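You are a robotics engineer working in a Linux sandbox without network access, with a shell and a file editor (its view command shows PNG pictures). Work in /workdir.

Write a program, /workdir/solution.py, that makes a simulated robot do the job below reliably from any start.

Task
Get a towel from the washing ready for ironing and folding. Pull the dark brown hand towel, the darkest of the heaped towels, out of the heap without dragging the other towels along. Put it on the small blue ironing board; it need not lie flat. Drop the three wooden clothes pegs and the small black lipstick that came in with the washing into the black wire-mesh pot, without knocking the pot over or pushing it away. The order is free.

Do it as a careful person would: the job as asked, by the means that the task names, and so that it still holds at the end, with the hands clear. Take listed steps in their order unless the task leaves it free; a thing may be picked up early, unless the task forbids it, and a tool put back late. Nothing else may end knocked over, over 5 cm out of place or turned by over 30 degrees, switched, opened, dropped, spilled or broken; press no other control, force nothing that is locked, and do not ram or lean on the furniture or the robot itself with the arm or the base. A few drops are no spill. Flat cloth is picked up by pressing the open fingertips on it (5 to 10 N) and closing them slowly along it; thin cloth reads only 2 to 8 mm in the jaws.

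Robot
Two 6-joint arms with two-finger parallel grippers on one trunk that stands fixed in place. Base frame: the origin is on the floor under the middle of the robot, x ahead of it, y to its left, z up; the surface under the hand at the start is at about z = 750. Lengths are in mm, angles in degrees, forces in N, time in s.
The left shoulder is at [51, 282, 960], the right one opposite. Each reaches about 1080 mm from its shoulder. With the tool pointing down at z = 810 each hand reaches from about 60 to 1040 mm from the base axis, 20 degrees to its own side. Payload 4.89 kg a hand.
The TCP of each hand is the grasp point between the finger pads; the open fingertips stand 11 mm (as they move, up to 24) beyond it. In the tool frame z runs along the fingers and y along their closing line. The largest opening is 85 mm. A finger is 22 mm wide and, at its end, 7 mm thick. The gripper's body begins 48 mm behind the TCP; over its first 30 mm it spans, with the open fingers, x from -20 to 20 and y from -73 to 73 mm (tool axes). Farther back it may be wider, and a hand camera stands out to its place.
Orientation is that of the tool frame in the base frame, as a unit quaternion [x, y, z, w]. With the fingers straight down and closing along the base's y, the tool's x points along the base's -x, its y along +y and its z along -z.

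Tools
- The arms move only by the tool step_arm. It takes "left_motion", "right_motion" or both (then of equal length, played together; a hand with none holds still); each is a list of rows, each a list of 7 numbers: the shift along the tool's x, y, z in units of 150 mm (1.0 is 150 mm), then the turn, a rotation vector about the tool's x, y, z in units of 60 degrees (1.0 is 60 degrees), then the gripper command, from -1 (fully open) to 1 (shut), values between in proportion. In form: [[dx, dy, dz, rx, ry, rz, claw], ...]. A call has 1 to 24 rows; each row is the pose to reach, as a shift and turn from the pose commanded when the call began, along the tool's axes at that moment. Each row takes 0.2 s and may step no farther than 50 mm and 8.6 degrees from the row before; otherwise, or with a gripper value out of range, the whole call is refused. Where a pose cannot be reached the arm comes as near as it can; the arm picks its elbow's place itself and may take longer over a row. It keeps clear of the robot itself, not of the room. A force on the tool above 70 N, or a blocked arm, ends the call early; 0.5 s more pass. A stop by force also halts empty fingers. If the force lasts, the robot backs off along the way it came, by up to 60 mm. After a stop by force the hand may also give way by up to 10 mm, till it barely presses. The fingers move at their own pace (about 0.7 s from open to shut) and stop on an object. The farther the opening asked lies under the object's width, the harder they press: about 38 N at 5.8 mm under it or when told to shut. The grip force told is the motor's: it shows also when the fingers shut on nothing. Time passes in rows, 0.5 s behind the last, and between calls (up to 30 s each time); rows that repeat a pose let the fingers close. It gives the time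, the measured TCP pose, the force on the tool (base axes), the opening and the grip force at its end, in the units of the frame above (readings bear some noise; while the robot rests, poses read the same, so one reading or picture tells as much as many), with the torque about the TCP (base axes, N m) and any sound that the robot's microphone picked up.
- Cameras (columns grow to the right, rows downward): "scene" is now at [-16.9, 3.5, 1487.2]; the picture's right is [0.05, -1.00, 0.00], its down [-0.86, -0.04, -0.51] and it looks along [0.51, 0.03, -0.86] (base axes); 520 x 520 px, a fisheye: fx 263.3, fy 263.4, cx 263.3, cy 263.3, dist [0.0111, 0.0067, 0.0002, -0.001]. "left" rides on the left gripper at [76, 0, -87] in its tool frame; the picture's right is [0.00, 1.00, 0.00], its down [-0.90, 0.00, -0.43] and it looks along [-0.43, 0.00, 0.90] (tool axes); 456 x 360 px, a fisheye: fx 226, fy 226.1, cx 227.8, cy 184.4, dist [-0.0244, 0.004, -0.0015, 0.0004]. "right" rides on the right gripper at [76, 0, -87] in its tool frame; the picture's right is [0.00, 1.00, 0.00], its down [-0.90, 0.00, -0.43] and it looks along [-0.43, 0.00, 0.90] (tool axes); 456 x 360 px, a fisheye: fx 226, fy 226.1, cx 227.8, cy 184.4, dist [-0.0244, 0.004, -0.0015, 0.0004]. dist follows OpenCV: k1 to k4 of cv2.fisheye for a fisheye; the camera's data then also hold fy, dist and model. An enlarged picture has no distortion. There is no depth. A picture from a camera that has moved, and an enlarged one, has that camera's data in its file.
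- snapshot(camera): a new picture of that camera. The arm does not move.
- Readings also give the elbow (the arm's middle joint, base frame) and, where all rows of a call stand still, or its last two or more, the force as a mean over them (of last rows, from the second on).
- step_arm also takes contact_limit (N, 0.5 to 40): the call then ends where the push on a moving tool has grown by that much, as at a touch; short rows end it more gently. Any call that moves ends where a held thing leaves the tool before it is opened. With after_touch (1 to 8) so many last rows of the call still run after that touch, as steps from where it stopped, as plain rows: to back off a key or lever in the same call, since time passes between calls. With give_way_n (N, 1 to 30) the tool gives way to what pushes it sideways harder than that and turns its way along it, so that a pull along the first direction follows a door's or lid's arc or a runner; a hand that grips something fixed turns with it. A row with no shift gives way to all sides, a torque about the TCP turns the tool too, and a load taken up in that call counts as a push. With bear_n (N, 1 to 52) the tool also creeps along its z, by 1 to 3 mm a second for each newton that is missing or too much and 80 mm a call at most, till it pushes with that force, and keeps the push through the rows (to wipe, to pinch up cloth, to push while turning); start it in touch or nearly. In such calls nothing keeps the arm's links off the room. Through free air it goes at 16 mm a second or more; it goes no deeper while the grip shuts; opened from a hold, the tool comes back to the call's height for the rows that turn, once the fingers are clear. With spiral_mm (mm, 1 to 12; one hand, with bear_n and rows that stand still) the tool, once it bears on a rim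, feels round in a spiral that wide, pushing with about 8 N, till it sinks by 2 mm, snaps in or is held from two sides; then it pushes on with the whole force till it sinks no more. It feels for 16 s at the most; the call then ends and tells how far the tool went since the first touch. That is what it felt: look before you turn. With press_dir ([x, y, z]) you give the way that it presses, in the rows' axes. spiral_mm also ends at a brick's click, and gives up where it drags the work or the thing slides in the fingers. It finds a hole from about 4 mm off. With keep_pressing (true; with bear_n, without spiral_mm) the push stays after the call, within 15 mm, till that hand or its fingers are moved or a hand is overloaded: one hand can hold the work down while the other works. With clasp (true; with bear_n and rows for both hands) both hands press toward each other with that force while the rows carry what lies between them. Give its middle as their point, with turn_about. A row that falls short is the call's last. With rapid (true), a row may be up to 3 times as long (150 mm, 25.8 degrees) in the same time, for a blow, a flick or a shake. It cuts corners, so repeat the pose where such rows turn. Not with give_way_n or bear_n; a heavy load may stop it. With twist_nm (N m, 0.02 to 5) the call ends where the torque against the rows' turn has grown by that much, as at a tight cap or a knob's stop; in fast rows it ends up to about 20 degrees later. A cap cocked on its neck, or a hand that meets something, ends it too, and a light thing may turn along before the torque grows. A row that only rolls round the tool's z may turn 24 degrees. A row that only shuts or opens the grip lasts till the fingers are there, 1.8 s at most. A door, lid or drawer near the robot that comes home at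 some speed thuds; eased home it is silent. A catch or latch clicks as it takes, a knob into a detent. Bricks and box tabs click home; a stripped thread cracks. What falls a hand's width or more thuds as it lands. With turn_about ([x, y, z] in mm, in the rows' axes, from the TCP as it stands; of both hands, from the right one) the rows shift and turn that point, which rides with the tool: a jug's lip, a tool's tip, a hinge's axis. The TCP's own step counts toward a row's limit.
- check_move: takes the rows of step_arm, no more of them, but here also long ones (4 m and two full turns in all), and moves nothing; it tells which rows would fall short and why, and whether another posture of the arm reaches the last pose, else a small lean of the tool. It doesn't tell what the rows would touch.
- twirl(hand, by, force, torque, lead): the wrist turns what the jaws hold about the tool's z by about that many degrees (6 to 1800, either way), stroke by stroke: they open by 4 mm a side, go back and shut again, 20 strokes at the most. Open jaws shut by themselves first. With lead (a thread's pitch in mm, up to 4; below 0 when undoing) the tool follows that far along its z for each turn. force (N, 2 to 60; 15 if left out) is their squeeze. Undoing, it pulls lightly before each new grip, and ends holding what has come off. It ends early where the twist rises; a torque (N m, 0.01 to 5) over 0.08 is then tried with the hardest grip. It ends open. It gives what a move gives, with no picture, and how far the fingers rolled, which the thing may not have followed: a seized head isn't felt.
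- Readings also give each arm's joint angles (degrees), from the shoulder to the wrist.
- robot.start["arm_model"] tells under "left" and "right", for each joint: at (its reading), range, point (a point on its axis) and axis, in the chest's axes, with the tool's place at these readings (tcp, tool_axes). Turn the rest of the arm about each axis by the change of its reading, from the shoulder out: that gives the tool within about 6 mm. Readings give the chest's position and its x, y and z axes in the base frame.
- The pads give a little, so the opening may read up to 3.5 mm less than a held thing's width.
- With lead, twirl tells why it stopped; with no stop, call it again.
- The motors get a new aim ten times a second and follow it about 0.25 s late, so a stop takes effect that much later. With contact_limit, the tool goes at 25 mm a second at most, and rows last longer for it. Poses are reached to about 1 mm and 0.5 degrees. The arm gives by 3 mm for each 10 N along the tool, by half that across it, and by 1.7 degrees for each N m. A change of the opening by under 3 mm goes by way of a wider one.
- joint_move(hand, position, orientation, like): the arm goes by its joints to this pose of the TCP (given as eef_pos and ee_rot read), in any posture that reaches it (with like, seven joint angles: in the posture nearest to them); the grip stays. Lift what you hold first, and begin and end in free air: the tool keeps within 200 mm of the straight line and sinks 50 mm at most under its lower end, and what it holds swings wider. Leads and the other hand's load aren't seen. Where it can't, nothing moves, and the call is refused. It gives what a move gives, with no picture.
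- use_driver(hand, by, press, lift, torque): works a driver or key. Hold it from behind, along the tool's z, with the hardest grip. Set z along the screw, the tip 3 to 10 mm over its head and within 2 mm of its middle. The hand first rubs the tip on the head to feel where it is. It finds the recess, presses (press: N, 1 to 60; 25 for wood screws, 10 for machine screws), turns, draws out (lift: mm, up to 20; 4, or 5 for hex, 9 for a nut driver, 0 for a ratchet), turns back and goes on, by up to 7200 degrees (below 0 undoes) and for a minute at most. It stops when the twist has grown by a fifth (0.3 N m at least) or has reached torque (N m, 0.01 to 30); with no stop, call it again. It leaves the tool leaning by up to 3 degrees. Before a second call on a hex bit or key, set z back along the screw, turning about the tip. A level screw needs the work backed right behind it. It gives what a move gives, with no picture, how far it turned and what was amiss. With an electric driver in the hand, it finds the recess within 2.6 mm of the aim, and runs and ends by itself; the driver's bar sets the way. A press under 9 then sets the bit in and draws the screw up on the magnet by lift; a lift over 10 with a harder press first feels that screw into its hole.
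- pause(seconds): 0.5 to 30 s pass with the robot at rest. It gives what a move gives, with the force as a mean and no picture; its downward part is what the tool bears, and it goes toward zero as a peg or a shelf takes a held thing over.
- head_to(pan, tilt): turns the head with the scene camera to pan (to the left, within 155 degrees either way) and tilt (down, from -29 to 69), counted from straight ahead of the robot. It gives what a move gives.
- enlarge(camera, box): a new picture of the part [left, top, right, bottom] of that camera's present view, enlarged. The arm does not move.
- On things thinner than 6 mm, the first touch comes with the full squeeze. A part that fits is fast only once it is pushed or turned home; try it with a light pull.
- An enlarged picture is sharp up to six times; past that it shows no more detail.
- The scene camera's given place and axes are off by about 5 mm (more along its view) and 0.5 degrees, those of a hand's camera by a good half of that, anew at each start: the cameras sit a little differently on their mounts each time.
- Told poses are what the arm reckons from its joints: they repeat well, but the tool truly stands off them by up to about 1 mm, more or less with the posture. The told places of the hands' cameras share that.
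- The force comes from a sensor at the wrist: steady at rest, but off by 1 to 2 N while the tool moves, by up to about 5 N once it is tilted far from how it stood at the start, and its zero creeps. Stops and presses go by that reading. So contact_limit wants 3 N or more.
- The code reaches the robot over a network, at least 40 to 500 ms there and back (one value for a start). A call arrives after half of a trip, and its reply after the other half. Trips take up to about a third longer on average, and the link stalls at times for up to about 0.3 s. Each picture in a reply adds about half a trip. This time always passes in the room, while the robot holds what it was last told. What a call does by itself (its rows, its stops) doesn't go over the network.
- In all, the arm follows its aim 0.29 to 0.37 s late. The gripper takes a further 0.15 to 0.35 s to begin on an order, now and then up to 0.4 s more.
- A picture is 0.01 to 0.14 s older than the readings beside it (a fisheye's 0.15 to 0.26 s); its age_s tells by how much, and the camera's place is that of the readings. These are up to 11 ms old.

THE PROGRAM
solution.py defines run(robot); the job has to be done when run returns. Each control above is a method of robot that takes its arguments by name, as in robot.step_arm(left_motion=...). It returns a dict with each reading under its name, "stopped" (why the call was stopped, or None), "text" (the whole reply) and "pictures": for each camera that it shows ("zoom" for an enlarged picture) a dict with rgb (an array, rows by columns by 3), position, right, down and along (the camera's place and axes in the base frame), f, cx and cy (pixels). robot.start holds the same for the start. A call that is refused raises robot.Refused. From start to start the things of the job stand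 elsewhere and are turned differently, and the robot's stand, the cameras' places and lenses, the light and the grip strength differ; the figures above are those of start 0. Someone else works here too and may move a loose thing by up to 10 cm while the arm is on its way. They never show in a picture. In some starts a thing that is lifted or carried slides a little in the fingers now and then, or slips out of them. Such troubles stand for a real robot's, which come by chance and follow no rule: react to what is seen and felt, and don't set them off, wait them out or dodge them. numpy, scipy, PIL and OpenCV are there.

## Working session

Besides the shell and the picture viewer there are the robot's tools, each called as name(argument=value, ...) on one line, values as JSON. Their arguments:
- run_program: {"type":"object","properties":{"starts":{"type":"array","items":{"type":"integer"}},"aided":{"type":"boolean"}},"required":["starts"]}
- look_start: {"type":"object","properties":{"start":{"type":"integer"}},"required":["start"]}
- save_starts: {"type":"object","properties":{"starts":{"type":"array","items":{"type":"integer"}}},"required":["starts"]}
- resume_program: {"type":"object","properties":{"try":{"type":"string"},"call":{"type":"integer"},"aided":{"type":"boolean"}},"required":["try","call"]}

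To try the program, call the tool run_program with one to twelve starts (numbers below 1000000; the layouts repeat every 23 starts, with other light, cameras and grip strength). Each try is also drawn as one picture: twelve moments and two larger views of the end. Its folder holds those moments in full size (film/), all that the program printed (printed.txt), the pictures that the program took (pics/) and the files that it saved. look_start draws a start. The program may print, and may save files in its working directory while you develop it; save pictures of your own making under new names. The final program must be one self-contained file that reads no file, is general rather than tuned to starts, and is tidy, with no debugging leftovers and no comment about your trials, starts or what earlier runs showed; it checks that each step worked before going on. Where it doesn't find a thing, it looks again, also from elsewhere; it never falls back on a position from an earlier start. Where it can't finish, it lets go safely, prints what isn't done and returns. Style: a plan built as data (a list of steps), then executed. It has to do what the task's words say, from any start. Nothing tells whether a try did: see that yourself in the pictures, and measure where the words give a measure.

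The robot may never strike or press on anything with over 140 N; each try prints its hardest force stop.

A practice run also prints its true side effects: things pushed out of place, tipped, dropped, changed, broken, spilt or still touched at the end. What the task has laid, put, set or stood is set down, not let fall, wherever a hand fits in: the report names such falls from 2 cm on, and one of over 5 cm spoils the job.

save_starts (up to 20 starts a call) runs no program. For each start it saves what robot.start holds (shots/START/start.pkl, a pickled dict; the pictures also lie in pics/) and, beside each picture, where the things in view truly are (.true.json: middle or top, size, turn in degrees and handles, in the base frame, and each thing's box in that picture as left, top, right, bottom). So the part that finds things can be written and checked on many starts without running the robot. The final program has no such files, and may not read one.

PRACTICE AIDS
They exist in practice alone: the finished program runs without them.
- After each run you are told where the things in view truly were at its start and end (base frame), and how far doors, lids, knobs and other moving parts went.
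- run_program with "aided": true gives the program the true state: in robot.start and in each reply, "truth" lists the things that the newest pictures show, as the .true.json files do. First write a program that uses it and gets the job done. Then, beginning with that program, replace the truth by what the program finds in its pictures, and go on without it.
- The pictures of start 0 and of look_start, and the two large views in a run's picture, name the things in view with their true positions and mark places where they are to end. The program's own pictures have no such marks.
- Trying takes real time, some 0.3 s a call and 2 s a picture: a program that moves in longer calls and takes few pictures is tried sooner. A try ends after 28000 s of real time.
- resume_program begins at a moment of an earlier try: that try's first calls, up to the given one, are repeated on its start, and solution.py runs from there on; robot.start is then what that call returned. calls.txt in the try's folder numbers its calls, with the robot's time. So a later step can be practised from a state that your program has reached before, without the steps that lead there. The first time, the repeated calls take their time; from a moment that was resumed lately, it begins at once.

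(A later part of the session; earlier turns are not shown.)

View /workdir/v/a.png

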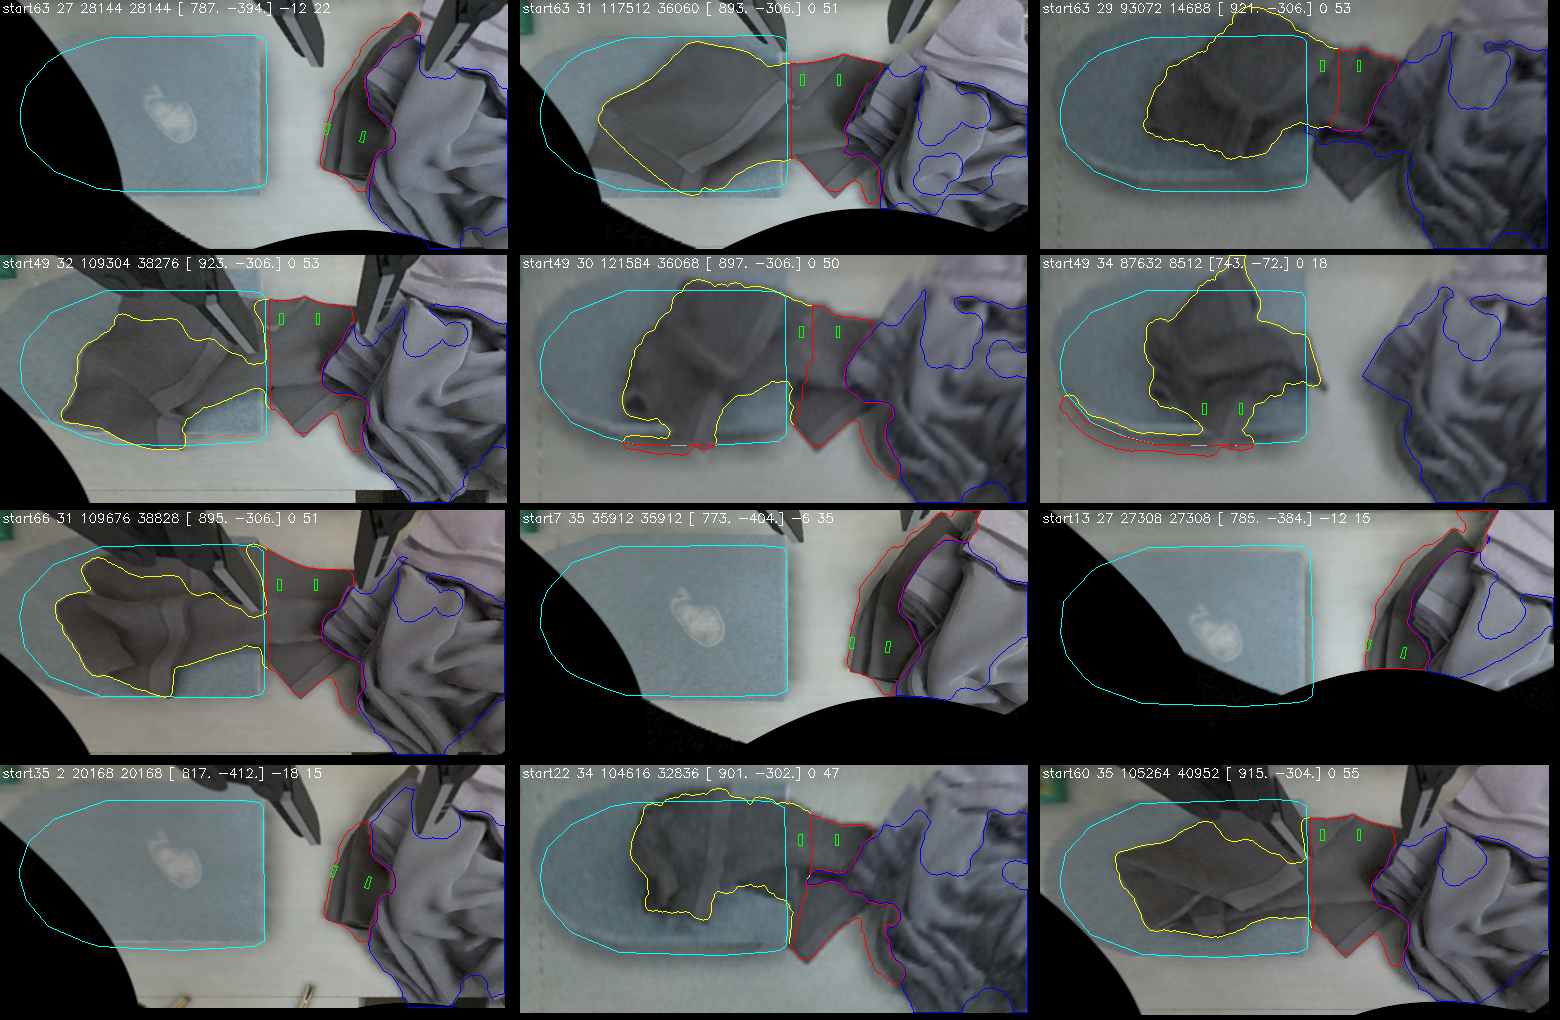

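```bash
cd /workdir && wc -l dev/main.py dev/tail.py && sed -n 1,420p dev/main.py
```

```text
 1003 dev/main.py
   43 dev/tail.py
 1046 total
"""Sort the washing: pegs and lipstick into the mesh pot, the dark towel onto the ironing board.

Lengths are in mm, angles in degrees, forces in N; places are in the robot's base frame.
"""
import itertools
import math
from collections import Counter, namedtuple
from contextlib import suppress
from functools import partial

import cv2
import numpy as np
from scipy import ndimage
from scipy.spatial.transform import Rotation

# A pose of the TCP: fingers down, turned by yaw about the vertical, then by tilt about the
# closing line. A positive tilt raises the hand camera, a negative one points the fingers ahead.
Pose = namedtuple("Pose", "xyz yaw tilt")
Kind = namedtuple("Kind", "name length width height")
Thing = namedtuple("Thing", "kind xy angle")
Towels = namedtuple("Towels", "view dark loose others")
Carry = namedtuple("Carry", "hang drift")
Grasp = namedtuple("Grasp", "cost arm thing pose opening")
Step = namedtuple("Step", "goal action done tries essential", defaults=[False])

PEG = Kind("clothes peg", 72.0, 15.0, 10.0)
LIPSTICK = Kind("lipstick", 56.0, 14.0, 14.0)
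WANTED = {PEG: 3, LIPSTICK: 1}

# How far pinched cloth hangs below the TCP, and how far toward the board it is lifted.
WHOLE_TOWEL = Carry(hang=345.0, drift=-20.0)
LOOSE_END = Carry(hang=225.0, drift=90.0)

TABLE_Z = 750.0
BOARD_TOP = TABLE_Z + 50.0
BOARD_SLAB = 18.0
POT_TOP = TABLE_Z + 98.0
POT_RADIUS = 41.0
HEAP_TOP = TABLE_Z + 160.0

TRAVEL_Z = POT_TOP + 72.0   # at this TCP height the hand and a small load pass over the pot
LOOK_Z = BOARD_TOP + 35.0   # the TCP's height for the last look at a small thing
SEARCH_Z = TABLE_Z + 280.0
FULL_OPENING = 85.0
PINCH_OPENING = 66.0
EMPTY_GAP = 1.2
GRIP_DEPTH = 18.0           # from the TCP along the fingers to the middle of a small thing
DROP_YAW, DROP_TILT = -90.0, 55.0
HEAD_TILT = 46.0
CLOTH_BATCH = 5             # rows a call while cloth is gathered or pulled
PARKED = {"left": Pose(np.array([480.0, 360.0, 1180.0]), 0.0, 0.0),
          "right": Pose(np.array([480.0, -620.0, 1180.0]), 0.0, 0.0)}


class Setback(Exception):
    """A step did not work out and may be tried again."""


# ---------------------------------------------------------------- geometry

def heading(angle):
    return np.array([math.cos(math.radians(angle)), math.sin(math.radians(angle))])


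def apart(one, other):
    """The level distance between two places."""
    return math.hypot(one[0] - other[0], one[1] - other[1])


def around(xy, reach):
    return np.asarray(xy[:2]) - reach, np.asarray(xy[:2]) + reach


def orientation(pose):
    return Rotation.from_euler("ZY", [pose.yaw, 180.0 + pose.tilt], degrees=True)


def at_height(pose, z):
    return pose._replace(xyz=np.append(pose.xyz[:2], z))


def shifted(pose, shift):
    return pose._replace(xyz=pose.xyz + shift)


def alike(one, other):
    """Whether two poses differ, but for their heights, by no more than a small correction."""
    return apart(one.xyz, other.xyz) < 25 and abs(one.yaw - other.yaw) < 35


def between(start, end, count):
    """Evenly spaced poses after start, up to and including end."""
    return [Pose(*(a + (b - a) * (i + 1) / count for a, b in zip(start, end)))
            for i in range(count)]


def bar_coordinates(xy, centre, angle):
    """Distances along and across a bar from its middle."""
    return (xy - centre) @ heading(angle), (xy - centre) @ heading(angle + 90)


def outside(xy, thing):
    """How far points lie outside a small thing's outline (below zero: inside)."""
    along, across = np.abs(bar_coordinates(xy, thing.xy, thing.angle))
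    return np.maximum(along - thing.kind.length / 2, across - thing.kind.width / 2)


def fingertip(opening):
    """How far the fingertips stand beyond the TCP; they advance on an arc as they close."""
    return math.sqrt(57.5 ** 2 - (opening / 2 - 5.5) ** 2) - 33.0


def finger_parts(opening):
    """The corners, in the tool frame, of convex pieces that enclose fingers and palm."""
    y, z = opening / 2, fingertip(opening)
    outlines = [(11.0, [(y, z), (y + 7.5, z), (y + 7.5, z - 38), (y, z - 38)]),
                (9.0, [(y + 7, z - 5), (y + 14, z - 12), (y + 16, z - 42), (y + 7, z - 42)]),
                (20.0, [(y, z - 38), (y + 15, z - 38), (30, -70), (8, -70)]),
                (14.0, [(y + 12, z - 42), (y + 30, z - 45), (70, -66), (70, -90)]),
                (30.0, [(0, -62), (38, -62), (38, -80), (0, -80)])]
    return [np.array([(x, side * a, b) for x in (-half, half) for a, b in outline])
            for half, outline in outlines for side in (-1, 1)]


def hand_points(opening):
    """Points all over the hand and its camera, in the tool frame."""
    camera = np.array(list(itertools.product((38, 98), (-22, 22), (-72, -115))), float)
    points = [(a + (b - a) * share)
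              for part in finger_parts(opening) + [camera]
              for a, b in itertools.combinations(part, 2) for share in (0, 0.5, 1)]
    return np.unique(np.round(points, 1), axis=0)


class Board:
    """The ironing board's outline, seen from above."""

    def __init__(self, outline):
        self.outline = outline
        self.low, self.high = outline.min(axis=0), outline.max(axis=0)
        self.area = cv2.contourArea(outline.astype(np.float32))
        # The middle of the full-width part; the board narrows toward its left end.
        self.middle = (self.low + self.high) / 2 - (0.0, 50.0)

    def distance(self, xy):
        """How far points lie outside the outline (below zero: inside)."""
        edges = np.roll(self.outline, -1, axis=0) - self.outline
        normals = edges[:, ::-1] * (1, -1) / np.linalg.norm(edges, axis=1, keepdims=True)
        return (xy @ normals.T - (normals * self.outline).sum(axis=1)).max(axis=-1)


class Room:
    """The parts of the workplace, told from where the board is first seen."""

    def __init__(self, board):
        self.counter = (board.low - (410.0, 175.0), board.high + (0.0, 300.0))
        self.towel_area = (board.low - (115.0, 480.0), board.high + (70.0, 40.0))
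        self.heap_y = board.low[1] - 300.0      # to the right of this lies the body of the heap
        self.trolley_corner = np.array([board.low[0] - 25.0, board.high[1] + 190.0])

    def trolley_distance(self, xy):
        return np.linalg.norm(np.maximum(self.trolley_corner - xy, 0.0), axis=-1)


# ---------------------------------------------------------------- pictures

def project(picture, points):
    """Pixel places (column, row) of points in the base frame."""
    offset = np.asarray(points, float) - picture["position"]
    x, y, z = (offset @ picture[axis] for axis in ("right", "down", "along"))
    if picture.get("model") == "fisheye":
        radius = np.hypot(x, y) + 1e-9
        angle = np.arctan2(radius, z)
        scale = angle * np.polyval([*picture["dist"][::-1], 1.0], angle ** 2) / radius
    else:
        scale = 1.0 / np.maximum(z, 1e-3)
    return np.stack([picture["cx"] + picture["f"] * x * scale,
                     picture["cy"] + picture.get("fy", picture["f"]) * y * scale], axis=-1)


def masked(picture, solids=()):
    """The picture with a mask "clear" that leaves out these convex solids and the lens's rim."""
    rows, columns = np.indices(picture["rgb"].shape[:2])
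    clear = picture.get("clear", np.ones(rows.shape, np.uint8)).copy()
    if picture.get("model") == "fisheye":
        clear[np.hypot(columns - picture["cx"], rows - picture["cy"]) > 0.97 * picture["f"]] = 0
    for corners in solids:
        outline = cv2.convexHull(np.clip(project(picture, corners), -9999, 9999).astype(np.int32))
        cv2.fillConvexPoly(clear, outline, 0)
        cv2.polylines(clear, [outline], True, 0, 7)
    return {**picture, "clear": clear}


def pot_solid(pot):
    return [(*(pot + (POT_RADIUS + 3) * heading(angle)), z)
            for angle in range(0, 360, 15) for z in (TABLE_Z, POT_TOP)]


def ramp(values, low, high):
    return np.clip((values - low) / (high - low), 0.0, 1.0).astype(np.float32)


class TopView:
    """A picture redrawn on a level plane, with its colours told against the counter's."""

    def __init__(self, picture, z, area, cell, blur, counter_from_y=-np.inf):
        self.cell = cell
        x, y = np.meshgrid(*(np.arange(low, high, cell) for low, high in zip(*area)),
                           indexing="ij")
        self.xy = np.dstack([x, y])
        pixels = project(picture, np.dstack([x, y, np.full_like(x, z)])).astype(np.float32)
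        self.seen = cv2.remap(picture["clear"], pixels, None, cv2.INTER_NEAREST) > 0
        rgb = cv2.remap(picture["rgb"].astype(np.float32), pixels, None, cv2.INTER_LINEAR,
                        borderMode=cv2.BORDER_REPLICATE)
        colour = np.log(ndimage.gaussian_filter(rgb, (blur / cell, blur / cell, 0)) + 3.0)
        shown = colour[self.seen & (y > counter_from_y)]
        if len(shown):
            # The counter is the brightest large surface.
            low, high = np.percentile(shown[:, 0], [78, 95], method="nearest")
            colour -= np.median(shown[(shown[:, 0] >= low) & (shown[:, 0] <= high)], axis=0)
        colour[~self.seen] = 0.0
        self.light = colour.mean(axis=2)
        self.warmth = colour[..., 0] - colour[..., 2]
        self.purple = (colour[..., 0] + colour[..., 2]) / 2 - colour[..., 1]

    def disc(self, diameter):
        size = int(diameter / self.cell) | 1
        return cv2.getStructuringElement(cv2.MORPH_ELLIPSE, (size, size))

    def opened(self, mask, diameter):
        """The mask without its parts narrower than diameter."""
        return cv2.morphologyEx(mask.astype(np.uint8), cv2.MORPH_OPEN, self.disc(diameter)) > 0

    def area(self, mask):
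        return mask.sum() * self.cell ** 2

    def depth(self, mask):
        """How far each cell lies inside the mask."""
        return ndimage.distance_transform_edt(np.pad(mask, 1))[1:-1, 1:-1] * self.cell

    def largest(self, mask, least_area):
        """The mask's largest patch, or None if that is too small."""
        labels, count = ndimage.label(mask)
        areas = np.bincount(labels.ravel(), minlength=2)[1:] * self.cell ** 2
        return labels == areas.argmax() + 1 if count and areas.max() >= least_area else None


# ---------------------------------------------------------------- finding things

def find_board(picture):
    """The large blue patch; its top and its underside must both fall within the blue."""
    area = ((450.0, -500.0), (1250.0, 550.0))
    top, under = (TopView(picture, z, area, 2.5, blur=3.0)
                  for z in (BOARD_TOP, BOARD_TOP - BOARD_SLAB))
    blue = [(view.warmth < -0.13) & (view.purple < 0.03) & (view.light > -0.8)
            for view in (top, under)]
    patch = top.largest(top.opened(blue[0] & blue[1], 25), 20000)
    if patch is None:
        return None
    hull = cv2.convexHull(top.xy[patch].astype(np.float32))
    return Board(cv2.approxPolyDP(hull, 3.0, True)[:, 0].astype(float))


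def find_pot(picture, area, least_score=0.58):
    """The middle of the pot: a thin dark ring of the pot's size at the height of its rim."""
    margin = POT_RADIUS + 8
    view = TopView(picture, POT_TOP - 2, (area[0] - margin, area[1] + margin), 1.5, blur=0.7)
    pad = int(margin / view.cell)
    rows, columns = view.light.shape

    def sample(layer, radius, angle):
        i, j = np.round(radius * heading(angle) / view.cell).astype(int) + pad
        return layer[i:i + rows - 2 * pad, j:j + columns - 2 * pad]

    angles = range(0, 360, 6)
    total = seen = 0.0
    for angle in angles:
        inner, ring, outer = (sample(view.light, POT_RADIUS + gap, angle) for gap in (-10, -2, 4))
        visible = sample(view.seen, POT_RADIUS - 2, angle) & sample(view.seen, margin - 4, angle)
        contrast = 0.7 * ramp(outer - ring, 0.1, 0.6) + 0.3 * ramp(inner - ring, 0.05, 0.4)
        total, seen = total + visible * contrast, seen + visible
    share = seen / len(angles)
    # The less of the ring is in view, the clearer it has to be.
    score = total / len(angles) / np.maximum(share, 0.4) - 0.3 * (1 - share)
    score = ndimage.gaussian_filter(score, 0.7)
    best = np.unravel_index(score.argmax(), score.shape)
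    DEBUG['pot'] = (score, best)
    return view.xy[best[0] + pad, best[1] + pad] if score[best] > least_score else None


def fit_bar(thing, xy, evidence):
    """The thing moved and turned onto the evidence near it, and that evidence's length."""
    for _ in range(3):
        along, across = np.abs(bar_coordinates(xy, thing.xy, thing.angle))
        body = (along < thing.kind.length / 2 + 14) & (across < thing.kind.width / 2 + 3)
        points, weights = xy[body], evidence[body] + 1e-6
        spread = np.cov(points.T, aweights=weights)
        angle = math.degrees(math.atan2(2 * spread[0, 1], spread[0, 0] - spread[1, 1])) / 2
        centre = np.average(points, axis=0, weights=weights)
        ends = np.percentile((points[weights >= weights.max() / 2] - centre) @ heading(angle),
                             [1, 99])
        thing = Thing(thing.kind, centre + ends.mean() * heading(angle), angle)
    return thing, ends[1] - ends[0]


def find_bars(view, evidence, kind):
    """Bars of this kind's size that the evidence fills, with bare counter round them."""
    reach = int((kind.length / 2 + 20) / view.cell)
    grid = np.dstack(np.mgrid[-reach:reach + 1, -reach:reach + 1]) * view.cell
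    angles = range(0, 180, 10)
    scores = []
    for angle in angles:
        distance = outside(grid, Thing(kind, 0.0, angle))
        body, border = distance <= 0, (distance > 3) & (distance < 9)
        kernel = body / body.sum() - 0.8 * border / border.sum()
        scores.append(cv2.filter2D(evidence, -1, kernel, borderType=cv2.BORDER_CONSTANT))
    best, score = np.argmax(scores, axis=0), np.max(scores, axis=0)
    bare = view.seen & (view.light > -0.7) & (view.warmth < 0.2)
    things = []
    while score.max() > 0.45:
        cell = np.unravel_index(score.argmax(), score.shape)
        DEBUG['q'] = float(score[cell])
        window = tuple(slice(max(index - reach, 0), index + reach + 1) for index in cell)
        xy = view.xy[window]
        thing, length = fit_bar(Thing(kind, view.xy[cell], angles[best[cell]]), xy,
                                evidence[window])
        distance = outside(xy, thing)
        score[window][distance < kind.width / 2 + 2] = score[cell] = 0.0
        bare_area = view.area(bare[window] & (distance > 5) & (distance < 15))
        bare_share = bare_area / (20 * (kind.length + kind.width + 40))
        DEBUG.setdefault('bars', []).append((kind.name, thing.xy.round(0).tolist(), round(thing.angle), round(DEBUG['q'], 2), round(length), round(bare_share, 2)))
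        if 0.72 < length / kind.length < 1.2 and bare_share > 0.62:
            things.append(thing)
    return things


def find_small_things(picture, area, pot):
    """Pegs (wood-coloured bars) and the lipstick (a black bar) outside the pot."""
    picture = masked(picture, [] if pot is None else [pot_solid(pot)])
    view = TopView(picture, TABLE_Z + 6, area, 1.5, blur=0.8)
    wood = ramp(view.warmth, 0.15, 0.4) * (view.light > -1.3)
    shade = cv2.morphologyEx(view.light, cv2.MORPH_BLACKHAT, view.disc(45))
    black = ramp(shade, 0.45, 0.85) * (view.warmth < 0.35)
    return find_bars(view, wood, PEG) + find_bars(view, black, LIPSTICK)


def find_towels(picture, room, board):
    """Masks of the dark towel, of its part off the board and of the other towels, or None.

    The dark brown towel is no darker than the shadows of the others, but they are bluish or
    mauve. As the light shifts all these hues, it is told against the body of the heap.
    """
    z = TABLE_Z + 20
    view = TopView(picture, z, room.towel_area, 2.0, blur=3.5, counter_from_y=room.heap_y + 130)
    blue = (view.warmth < -0.13) & (view.purple < 0.0)
    cloth = view.opened((view.light < -0.45) & ~blue, 26)
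    smooth = partial(ndimage.gaussian_filter, sigma=9 / view.cell)
    brown = smooth(cloth * (view.warmth - view.purple + 0.07 * view.light))
    brown /= smooth(cloth.astype(float)) + 1e-6
    heap = cloth & (view.xy[..., 1] < room.heap_y)
    heap_hue = np.median(brown[heap]) if view.area(heap) > 3000 else -np.inf
    foreign = brown < heap_hue + 0.05
    for _ in range(2):
        closed = ~view.opened(~(cloth & foreign), 44)
        others = ndimage.binary_propagation(closed & heap, mask=closed)
        dark = view.largest(view.opened(cloth & ~others, 30), 5000)
        if dark is None:
            return None
        # With the towel roughly known, the line is drawn anew between its looks and the heap's.
        pale = view.light > np.median(view.light[dark]) + 0.55
        share = np.where(pale, 0.6, 0.42)
        foreign = brown < (1 - share) * heap_hue + share * np.median(brown[dark])
    # Cloth is off the board where the line of sight misses the space that a pile on it fills.
    camera = picture["position"]
    sights = [camera[:2] + (view.xy - camera[:2]) * (camera[2] - level) / (camera[2] - z)
              for level in np.linspace(BOARD_TOP - BOARD_SLAB, BOARD_TOP + 90, 5)]
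    loose = dark & (np.min([board.distance(xy) for xy in sights], axis=0) > 12)
    return Towels(view, dark, loose, others)


def finger_offset(picture, tcp, rotation, opening):
    """How far the hand camera truly stands off its told place along the closing line.

    The fingers are mirror images, so their axis of symmetry in the picture marks the tool's.
    """
    tip = tcp + rotation.apply([11.0, 0.0, fingertip(opening) - 12])
    (column, row), (edge, _) = project(picture, [tip, tip + rotation.apply([0, opening / 2, 0])])
    band = np.log(picture["rgb"][int(row) - 10:int(row) + 10].mean(axis=(0, 2)) + 3.0)
    span = np.arange(edge - column - 6, edge - column + 36)
    shifts = np.arange(-16.0, 16.0, 0.25)
    right, left = (np.interp(column + shifts[:, None] + side * span, np.arange(len(band)), band)
                   for side in (1, -1))
    shift = shifts[np.abs(right - left).sum(axis=1).argmin()]
    return -shift * opening / 2 / (edge - column)


# ---------------------------------------------------------------- choosing how to grip

def crowding(distances, wanted):
    """A cost that is nought with the wanted clearance and one at a touch."""
    return max(0.0, 1.0 - np.min(distances, initial=wanted) / wanted) ** 2


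def grasp_options(thing, neighbours, pot, board):
    """Ways to take a small thing across its width, as (cost, pose, opening).

    The hand may be skewed, leaned or set off the middle to keep clear of what is near.
    """
    for opening in (36.0, 25.0, 46.0):
        hand = hand_points(opening)
        for turn, skew, tilt in itertools.product((0, 180), (0, -15, 15, -30, 30), (0, -12, -24)):
            pose = Pose(np.zeros(3), thing.angle + turn + skew, tilt)
            points = orientation(pose).apply(hand)
            heights = points[:, 2] - points[:, 2].min() + TABLE_Z
            lowest = heights < TABLE_Z + 4.9
            for along, across in itertools.product((0, -14, 14), (0.0, -2.5, 2.5)):
                xy = (thing.xy + along * heading(thing.angle) + across * heading(thing.angle + 90)
                      - points[lowest, :2].mean(axis=0))
                places = xy + points[:, :2]
                to_thing = outside(places[lowest], thing)
                to_pot = np.linalg.norm(places[heights < POT_TOP + 8] - pot, axis=1) - POT_RADIUS
```

```bash
cd /workdir && sed -n 420,900p dev/main.py
```

```text
                to_pot = np.linalg.norm(places[heights < POT_TOP + 8] - pot, axis=1) - POT_RADIUS
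                to_board = board.distance(places[heights < BOARD_TOP + 6])
                if to_pot.min() < 6 or to_thing.min() < 1.5 or to_board.min() < -15:
                    continue
                cost = (4 * crowding(to_pot, 28) + 2 * crowding(to_board, 25)
                        + 2 * crowding(to_thing, 6)
                        + 2 * sum(crowding(outside(places[lowest], other), 6)
                                  for other in neighbours)
                        + (skew / 32) ** 2 + (tilt / 28) ** 2 + abs(along) / 70
                        + abs(across) / 50 + abs(opening - 36) / 200)
                yield cost, pose._replace(xyz=np.append(xy, TABLE_Z - points[:, 2].min())), opening


def choose_pinch(towels, board, by_edge):
    """The place and yaw at which the open fingers come down on the dark towel alone, or None.

    A folded towel comes along in one piece when one finger starts at its very edge and so gathers
    all the layers. Otherwise both fingers go on the cloth, near the board and far from the heap.
    """
    view, to_board = towels.view, board.distance(towels.view.xy)
    to_others = view.depth(~towels.others)
    clearance = np.minimum(to_others, np.abs(to_board)) - 12
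    room = np.minimum(view.depth(towels.dark), clearance)
    unshaded = towels.dark & (view.light < np.median(view.light[towels.dark]) / 2)
    inside = view.depth(unshaded) - view.depth(~unshaded)
    off_edge = np.where((clearance > 8) & (view.depth(view.seen) > 10), np.abs(inside + 5), 99.0)

    def under_finger(layer, side, yaw, beyond, reach=14):
        tips = [side * (PINCH_OPENING / 2 + 4) * heading(yaw + 90) + along * heading(yaw)
                for along in (-reach, reach)]
        return [ndimage.shift(layer, -tip / view.cell, order=1, cval=beyond) for tip in tips]

    choices = []
    for yaw in range(-30, 31, 6):
        least = np.min([under_finger(room, side, yaw, -99) for side in (-1, 0)], axis=(0, 1))
        if by_edge:
            score = (least - 2 * np.max(under_finger(off_edge, 1, yaw, 99), axis=0)
                     - np.max(under_finger(off_edge, 1, yaw, 99, reach=32), axis=0).clip(0, 20))
        else:
            least = np.minimum(least, np.min(under_finger(room, 1, yaw, -99), axis=0))
            off_board = (least > 8) & (to_board > 0)
            safety = np.minimum(to_others, 110) - np.minimum(to_board, 110)
            score = np.minimum(least, 18) + off_board * (30 + safety / 6)
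        best = np.unravel_index(score.argmax(), score.shape)
        choices.append((score[best] - abs(yaw) / 5, least[best], tuple(view.xy[best]), yaw))
    score, least, xy, yaw = max(choices)
    DEBUG['pinch'] = score
    return (np.array(xy), yaw) if score > -12 and least > 3 else None


# ---------------------------------------------------------------- the robot

class Rig:
    """The robot with its latest readings and its scene camera."""

    def __init__(self, robot):
        self.robot = robot
        self.readings = dict(robot.start)

    def call(self, control, **arguments):
        try:
            reply = getattr(self.robot, control)(**arguments)
        except self.robot.Refused as refusal:
            self.read_again()
            raise Setback(f"the robot refused: {refusal}") from refusal
        self.readings.update(reply)
        return reply

    def read_again(self):
        """Fresh readings, as a call that was broken off may have moved the robot."""
        for _ in range(3):
            with suppress(self.robot.Refused):
                self.readings.update(self.robot.pause(seconds=0.5))
                return

    def snapshot(self, camera):
        return masked(self.call("snapshot", camera=camera)["pictures"][camera])

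    def enlarge(self, picture, area):
        """The part of the scene picture that shows this area of the counter, enlarged."""
        pixels = project(picture, [(x, y, TABLE_Z) for x, y in itertools.product(*zip(*area))])
        box = np.clip([pixels.min(axis=0), pixels.max(axis=0)], 0, picture["rgb"].shape[1::-1])
        reply = self.call("enlarge", camera="scene", box=box.astype(int).ravel().tolist())
        return masked(reply["pictures"]["zoom"])


class Arm:
    """One arm with its gripper and its hand camera."""

    def __init__(self, rig, name):
        self.rig, self.name = rig, name
        self.model = {key: np.array(value, float)
                      for key, value in rig.readings["arm_model"][name].items()}
        self.chest = np.array(rig.readings["chest position"], float)
        self.shoulder = self.chest + self.model["point"][0]
        self.opening = FULL_OPENING
        self.source = None          # while the hand holds something: the pose it took it in
        self.camera_offsets = []

    def reading(self, name):
        return np.array(self.rig.readings[f"{self.name}_{name}"], float)

    @property
    def rotation(self):
        return Rotation.from_quat(self.reading("ee_rot"))

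    @property
    def pose(self):
        """The measured pose; the first and last joints tell which whole turn its yaw is in."""
        axes, angles = self.rotation.as_matrix(), self.reading("joint angles")
        yaw = math.degrees(math.atan2(-axes[0, 1], axes[1, 1]))
        return Pose(self.reading("eef_pos"), yaw + 360 * round((angles[6] - angles[0] - yaw) / 360),
                    math.degrees(math.atan2(axes[2, 0], -axes[2, 2])))

    @property
    def holding(self):
        return self.source is not None and self.reading("finger_gap") > EMPTY_GAP

    def bearing(self, xy):
        return math.degrees(math.atan2(xy[1] - self.shoulder[1], xy[0] - self.shoulder[0]))

    def chain(self, angles):
        """The joints' places and axes, and the tool's place and axes, at these joint angles."""
        turn, shift, places, axes = np.eye(3), self.chest, [], []
        for point, axis, change in zip(self.model["point"], self.model["axis"],
                                       np.radians(angles - self.model["at"])):
            places.append(turn @ point + shift)
            axes.append(turn @ axis)
            step = cv2.Rodrigues(axes[-1] * change)[0]
            turn, shift = step @ turn, step @ (shift - places[-1]) + places[-1]
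        return (np.array(places), np.array(axes),
                turn @ self.model["tcp"] + shift, turn @ self.model["tool_axes"].T)

    def joint_places(self, goal):
        """Where the joints come to lie at this pose; None if it is not well within reach."""
        angles, (low, high) = self.reading("joint angles"), self.model["range"].T
        margin = np.minimum(14.0, (high - low) / 2)
        for pose in between(self.pose, goal, 16) + [goal] * 10:
            places, axes, tcp, turn = self.chain(angles)
            twist = cv2.Rodrigues(orientation(pose).as_matrix() @ turn.T)[0].ravel()
            error = np.append(pose.xyz - tcp, 300 * twist)
            effect = np.hstack([np.cross(axes, tcp - places), 300 * axes])
            change = np.linalg.solve(effect @ effect.T + 200 * np.eye(len(angles)), effect @ error)
            angles = np.clip(angles + np.degrees(change).clip(-25, 25), low + margin, high - margin)
        return places if np.linalg.norm(error) < 2 else None

    def reaching(self, xy, z, yaw=None):
        """The pose at this place with the fingers pointing ahead no more than the reach needs."""
        for tilt in range(0, -61, -5):
            pose = Pose(np.append(xy, z), self.bearing(xy) if yaw is None else yaw, tilt)
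            if self.joint_places(pose) is not None:
                return pose
        raise Setback(f"the {self.name} arm does not reach {np.round(xy)}")

    def play(self, rows, **options):
        """Send rows of (shift, turn, opening); returns why the robot stopped, or None."""
        motion = [[*(shift / 150).tolist(), *(turn / 60).tolist(), 1 - 2 * opening / FULL_OPENING]
                  for shift, turn, opening in rows]
        end = self.reading("eef_pos") + self.rotation.apply(rows[-1][0])
        try:
            reply = self.rig.call("step_arm", **{f"{self.name}_motion": motion}, **options)
        except Setback:
            if np.linalg.norm(self.reading("eef_pos") - end) > 10:
                raise
            return None
        return reply["stopped"]

    def move(self, *way, stride=40.0, batch=16, **options):
        """Move through these poses in straight lines; returns why the robot stopped, or None."""
        poses, last = [], self.pose
        for goal in way:
            strides = max(np.linalg.norm(goal.xyz - last.xyz) / stride,
                          math.hypot(goal.yaw - last.yaw, goal.tilt - last.tilt) / 7)
            poses += between(last, goal, math.ceil(strides))
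            last = goal
        poses.append(last)
        for first in range(0, len(poses), batch):
            here, to_tool = self.reading("eef_pos"), self.rotation.inv()
            stopped = self.play([(to_tool.apply(pose.xyz - here),
                                  (to_tool * orientation(pose)).as_rotvec(degrees=True),
                                  self.opening) for pose in poses[first:first + batch]], **options)
            if stopped:
                return stopped
        return None

    def go(self, *way, **options):
        """Move, and make sure that the hand has arrived with whatever it held."""
        stopped = self.move(*way, **options)
        if self.source is not None and not self.holding:
            raise Setback("it slipped out of the fingers")
        if stopped or np.linalg.norm(self.pose.xyz - way[-1].xyz) > 10:
            raise Setback(f"the {self.name} hand did not get there ({stopped or 'fell short'})")

    def travel(self, goal):
        """Go to a pose by way of a height that clears the pot."""
        self.go(*(at_height(pose, max(pose.xyz[2], TRAVEL_Z)) for pose in (self.pose, goal)), goal)

    def lower(self, goal, stride):
        """Move toward a pose until the hand touches something; returns whether it did."""
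        return self.move(goal, stride=stride, contact_limit=4) is not None

    def grip(self, *openings, **options):
        """Take the fingers through these openings with the hand at rest."""
        self.opening = float(openings[-1])
        self.play([(np.zeros(3), np.zeros(3), float(opening)) for opening in openings], **options)

    def release(self, opening):
        self.source = None
        self.grip(opening)

    def put_back(self):
        """Set down what the hand holds where it was taken, and open the fingers."""
        if self.holding:
            height = max(self.pose.xyz[2], TRAVEL_Z)
            self.move(at_height(self.pose, height), at_height(self.source, height),
                      at_height(self.source, TRAVEL_Z))
            self.lower(self.source, stride=5)
        if self.opening == 0:
            self.release(max(36.0, self.reading("finger_gap") + 16))

    def park(self):
        """Take the hand out of the scene camera's view of the counter."""
        if np.linalg.norm(self.pose.xyz - PARKED[self.name].xyz) > 10:
            self.travel(PARKED[self.name])

    def look(self):
        """A picture of the hand camera, with its place corrected and the fingers masked."""
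        picture = self.rig.snapshot(self.name)
        tcp, rotation, gap = self.reading("eef_pos"), self.rotation, self.reading("finger_gap")
        if self.source is None and gap > 20:
            self.camera_offsets.append(finger_offset(picture, tcp, rotation, gap))
        if self.camera_offsets:
            correction = rotation.apply([0.0, np.median(self.camera_offsets), 0.0])
            picture["position"] = picture["position"] + correction
        parts = finger_parts(gap)
        if self.holding:
            parts.append(list(itertools.product((-50, 50), (-gap / 2, gap / 2), (10, 26))))
        return masked(picture, [tcp + rotation.apply(part) for part in parts])


# ---------------------------------------------------------------- the job

class Job:
    """What is known of the scene, and the actions that change it."""

    def __init__(self, robot):
        self.rig = Rig(robot)
        self.left, self.right = self.arms = Arm(self.rig, "left"), Arm(self.rig, "right")
        self.room = self.board = self.pot = self.towels = None
        self.things = []            # the small things seen outside the pot
        self.mirages = []           # what the scene camera showed and a closer look did not
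        self.tried = []             # the grasps that have not led to the pot
        self.dropped = Counter()
        self.clear_round_pot = False

    # Looking

    def survey(self):
        """Take the hands out of the way and see where everything is."""
        self.park()
        picture = self.see_board()
        self.towels = self.find_towels(picture)
        picture = self.rig.enlarge(picture, self.room.counter)
        self.pot = find_pot(picture, self.room.counter)
        self.things = [thing for thing in self.small_things(picture, self.room.counter)
                       if all(apart(thing.xy, mirage.xy) > 15 for mirage in self.mirages)]

    def see_board(self):
        """A scene picture; the board's outline is taken from it unless something covers it."""
        for pan in (0.0, -20.0, 20.0):
            if self.board is None:
                self.rig.call("head_to", pan=pan, tilt=HEAD_TILT)
            picture = self.rig.snapshot("scene")
            board = find_board(picture)
            if self.board is None and board is not None:
                self.room, self.board = Room(board), board
            if self.board is not None:
                if board is not None and abs(board.area / self.board.area - 1) < 0.05:
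                    self.board = board
                return picture
        raise Setback("the ironing board is not to be seen")

    def small_things(self, picture, area):
        """The small things in a picture, but for the trolley's castors and the board's shadow."""
        return [thing for thing in find_small_things(picture, area, self.pot)
                if self.room.trolley_distance(thing.xy) > 50 and self.board.distance(thing.xy) > 5]

    def find_towels(self, picture, area=None):
        return find_towels(picture, self.room, self.board)

    def can_take(self, arm, pose):
        """Whether the arm reaches this pose with its wrist and hand clear of the trolley."""
        joints = arm.joint_places(pose)
        if joints is None:
            return False
        hand = pose.xyz + orientation(pose).apply(hand_points(FULL_OPENING))
        return (self.room.trolley_distance(joints[:, :2]).min() > 85
                and self.room.trolley_distance(hand[:, :2]).min() > 25)

    def search(self, arm, area, find, name):
        """Look with a hand camera from several places over the area until find succeeds."""
        low, high = area
        for x, y in itertools.product(np.linspace(low[0] + 200, high[0] - 220, 2),
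                                      np.linspace(high[1] - 220, low[1] + 200, 3)):
            pose = Pose(np.array([x, y, SEARCH_Z]), 0.0, 0.0)
            if self.can_take(arm, pose):
                arm.opening = FULL_OPENING
                arm.travel(pose)
                found = find(arm.look(), area)
                if found is not None:
                    return found
        raise Setback(f"no {name} is to be seen")

    def locate_pot(self):
        if self.pot is None:
            self.pot = self.search(self.left, self.room.counter, find_pot, "pot")

    # The small things

    def stow(self, kind):
        """Take the handiest thing of this kind to the pot."""
        def of_kind(things):
            return [thing for thing in things if thing.kind == kind] or None

        self.locate_pot()
        self.take_to_pot(of_kind(self.things) or self.search(
            self.left, self.room.counter,
            lambda picture, area: of_kind(self.small_things(picture, area)), kind.name))
        self.survey()

    def stowed(self, kind, number):
        """Whether so many were dropped into the pot, and no more than the rest lie outside."""
        lying = sum(thing.kind == kind for thing in self.things)
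        return min(self.dropped[kind], WANTED[kind] - lying) >= number

    def inspect_pot(self):
        """Look from above at the counter behind the pot, which is hidden from the head."""
        self.locate_pot()
        # With the fingers on the robot's side of the camera, they hide nothing behind the pot.
        views = [Pose(np.append(self.pot - 60 * heading(yaw + 180), SEARCH_Z), yaw, 0.0)
                 for yaw in (0.0, 45.0, 90.0, 135.0, -90.0)]
        view = next((pose for pose in views if self.can_take(self.left, pose)), None)
        if view is None:
            raise Setback("the hand cannot get above the pot")
        self.left.opening = FULL_OPENING
        self.left.travel(view)
        strays = self.small_things(self.left.look(), around(self.pot, 220))
        self.clear_round_pot = not strays
        if strays:
            self.take_to_pot(strays)
            self.survey()

    def take_to_pot(self, things):
        grasp = self.close_in(self.plan_grasp(things, self.arms))
        self.tried.append(grasp)
        self.pick_up(grasp)
        self.drop_in_pot(grasp)
        self.tried.pop()

    def plan_grasp(self, things, arms):
        """The safest grasp of any of these things, by the first of the arms that has one."""
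        options = []
        for thing in things:
            neighbours = [other for other in self.things if 8 < apart(other.xy, thing.xy) < 130]
            options += [(thing, *option)
                        for option in grasp_options(thing, neighbours, self.pot, self.board)]
        for arm in arms:
            grasps, present = [], arm.pose
            for thing, cost, pose, opening in options:
                bearing = arm.bearing(pose.xyz)
                pose = pose._replace(yaw=(pose.yaw - bearing + 180) % 360 - 180 + bearing)
                cost += abs(pose.yaw - present.yaw) / 900
                cost += 1.5 * sum(alike(pose, grasp.pose) for grasp in self.tried)
                grasps.append(Grasp(cost, arm, thing, pose, opening))
            barred = set()
            for grasp in sorted(grasps, key=lambda grasp: grasp.cost):
                posture = (id(grasp.thing), grasp.pose.yaw, grasp.pose.tilt)
                if posture not in barred and all(
                        self.can_take(arm, pose)
                        for pose in (grasp.pose, at_height(grasp.pose, TRAVEL_Z))):
                    return grasp
                barred.add(posture)
        raise Setback("no hand has a safe way to grip it")

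    def close_in(self, grasp):
        """Come down over the thing by stages, and plan the grasp anew from each picture."""
        arm = grasp.arm
        for other in self.arms:
            if other is not arm:
                other.park()
        for height in (TRAVEL_Z, LOOK_Z, LOOK_Z, LOOK_Z):
            arm.opening = grasp.opening
            arm.travel(at_height(grasp.pose, height))
            picture = arm.look()
            pot = find_pot(picture, around(self.pot, 120))
            self.pot = self.pot if pot is None else pot
            self.things = self.small_things(picture, around(grasp.thing.xy, 190))
            same = [thing for thing in self.things if thing.kind == grasp.thing.kind]
            if not same:
                self.mirages.append(grasp.thing)
                self.tried.append(grasp)
                raise Setback("it is not where it was seen")
            grasp = self.plan_grasp([min(same, key=lambda one: apart(one.xy, grasp.thing.xy))],
                                    [arm])
            if height == LOOK_Z and alike(grasp.pose, arm.pose):
                return grasp
        raise Setback("it does not stay in one place")

    def pick_up(self, grasp):
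        """Feel for the counter with the fingers astride the thing, shut them and lift."""
        arm, pose, width = grasp.arm, grasp.pose, grasp.thing.kind.width
        arm.opening = grasp.opening
        arm.go(at_height(pose, LOOK_Z))
        touched = (arm.lower(shifted(pose, (0, 0, 18)), stride=5)
                   or arm.lower(shifted(pose, (0, 0, -8)), stride=2.5))
        if not touched or arm.pose.xyz[2] > pose.xyz[2] + 5:
            raise Setback("the fingers did not come down on the counter beside it")
        arm.go(shifted(arm.pose, (0, 0, fingertip(width) - fingertip(grasp.opening) + 0.8)))
        arm.grip(0)
        if not 0.35 * width < arm.reading("finger_gap") < 1.5 * width:
            raise Setback("the fingers did not shut on it")
        arm.source = arm.pose
        arm.go(shifted(arm.pose, (0, 0, 30)), stride=10)

    def drop_pose(self, grasp):
        """The pose that holds the thing steeply in the pot's mouth, the fingers over the rim."""
        turn = orientation(Pose(None, DROP_YAW, DROP_TILT))
        along = (grasp.pose.xyz[:2] - grasp.thing.xy) @ heading(grasp.pose.yaw)
        along += GRIP_DEPTH * math.sin(math.radians(-grasp.pose.tilt))
        xy = self.pot + 3 * heading(DROP_YAW) - turn.apply([along, 0, GRIP_DEPTH])[:2]
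        z = POT_TOP + 5 - turn.apply([0, 0, GRIP_DEPTH])[2]
        return Pose(np.append(xy, z), DROP_YAW, DROP_TILT)

    def drop_in_pot(self, grasp):
        """Find the pot's rim with the hand camera, lower the thing into it and let go."""
        arm = grasp.arm
        for back, up in ((65, 60), (65, 60), (95, 80), (60, 130), (65, 60)):
            arm.travel(shifted(self.drop_pose(grasp), np.append(back * heading(DROP_YAW), up)))
            if self.correct_pot(arm) > 30:
                continue
            arm.go(shifted(self.drop_pose(grasp), (0, 0, 60)))
            arm.lower(self.drop_pose(grasp), stride=10)
            if arm.pose.xyz[2] > self.drop_pose(grasp).xyz[2] + 15:
                raise Setback("it does not go into the pot")
            if self.correct_pot(arm) < 8:
                arm.release(34.0)
                self.dropped[grasp.thing.kind] += 1
                arm.go(shifted(arm.pose, np.append(30 * heading(DROP_YAW), 75.0)))
                return
        raise Setback("the pot is not where it was seen")

    def correct_pot(self, arm):
        """Find the pot anew, right ahead of the hand camera; returns how far off it was."""
        pot = find_pot(arm.look(), around(self.pot, 130), least_score=0.41)
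        if pot is None:
            return math.inf
        error, self.pot = apart(pot, self.pot), pot
        return error

    # The towel

    def move_towel(self):
        """Put the dark towel on the board or, if part of it is there, the end that is not."""
        arm = self.right
        self.left.park()
        towels = self.towels or self.search(arm, self.room.towel_area, self.find_towels, "towel")
        partly_laid = towels.view.area(towels.dark & ~towels.loose) > 10000
        carry = LOOSE_END if partly_laid else WHOLE_TOWEL
        part = towels.loose if towels.loose.any() else towels.dark
        xy, yaw = self.find_pinch(arm, towels.view.xy[part].mean(axis=0), by_edge=not partly_laid)
        self.pinch_towel(arm, xy, yaw)
        self.draw_towel_out(arm, carry)
        self.see_board()
        self.lay_towel(arm, carry)
        self.survey()

    def towel_on_board(self):
        if self.towels is None:
            return False
        view, dark, loose, others = self.towels
        dragged = others & (self.board.distance(view.xy) < 25)
```

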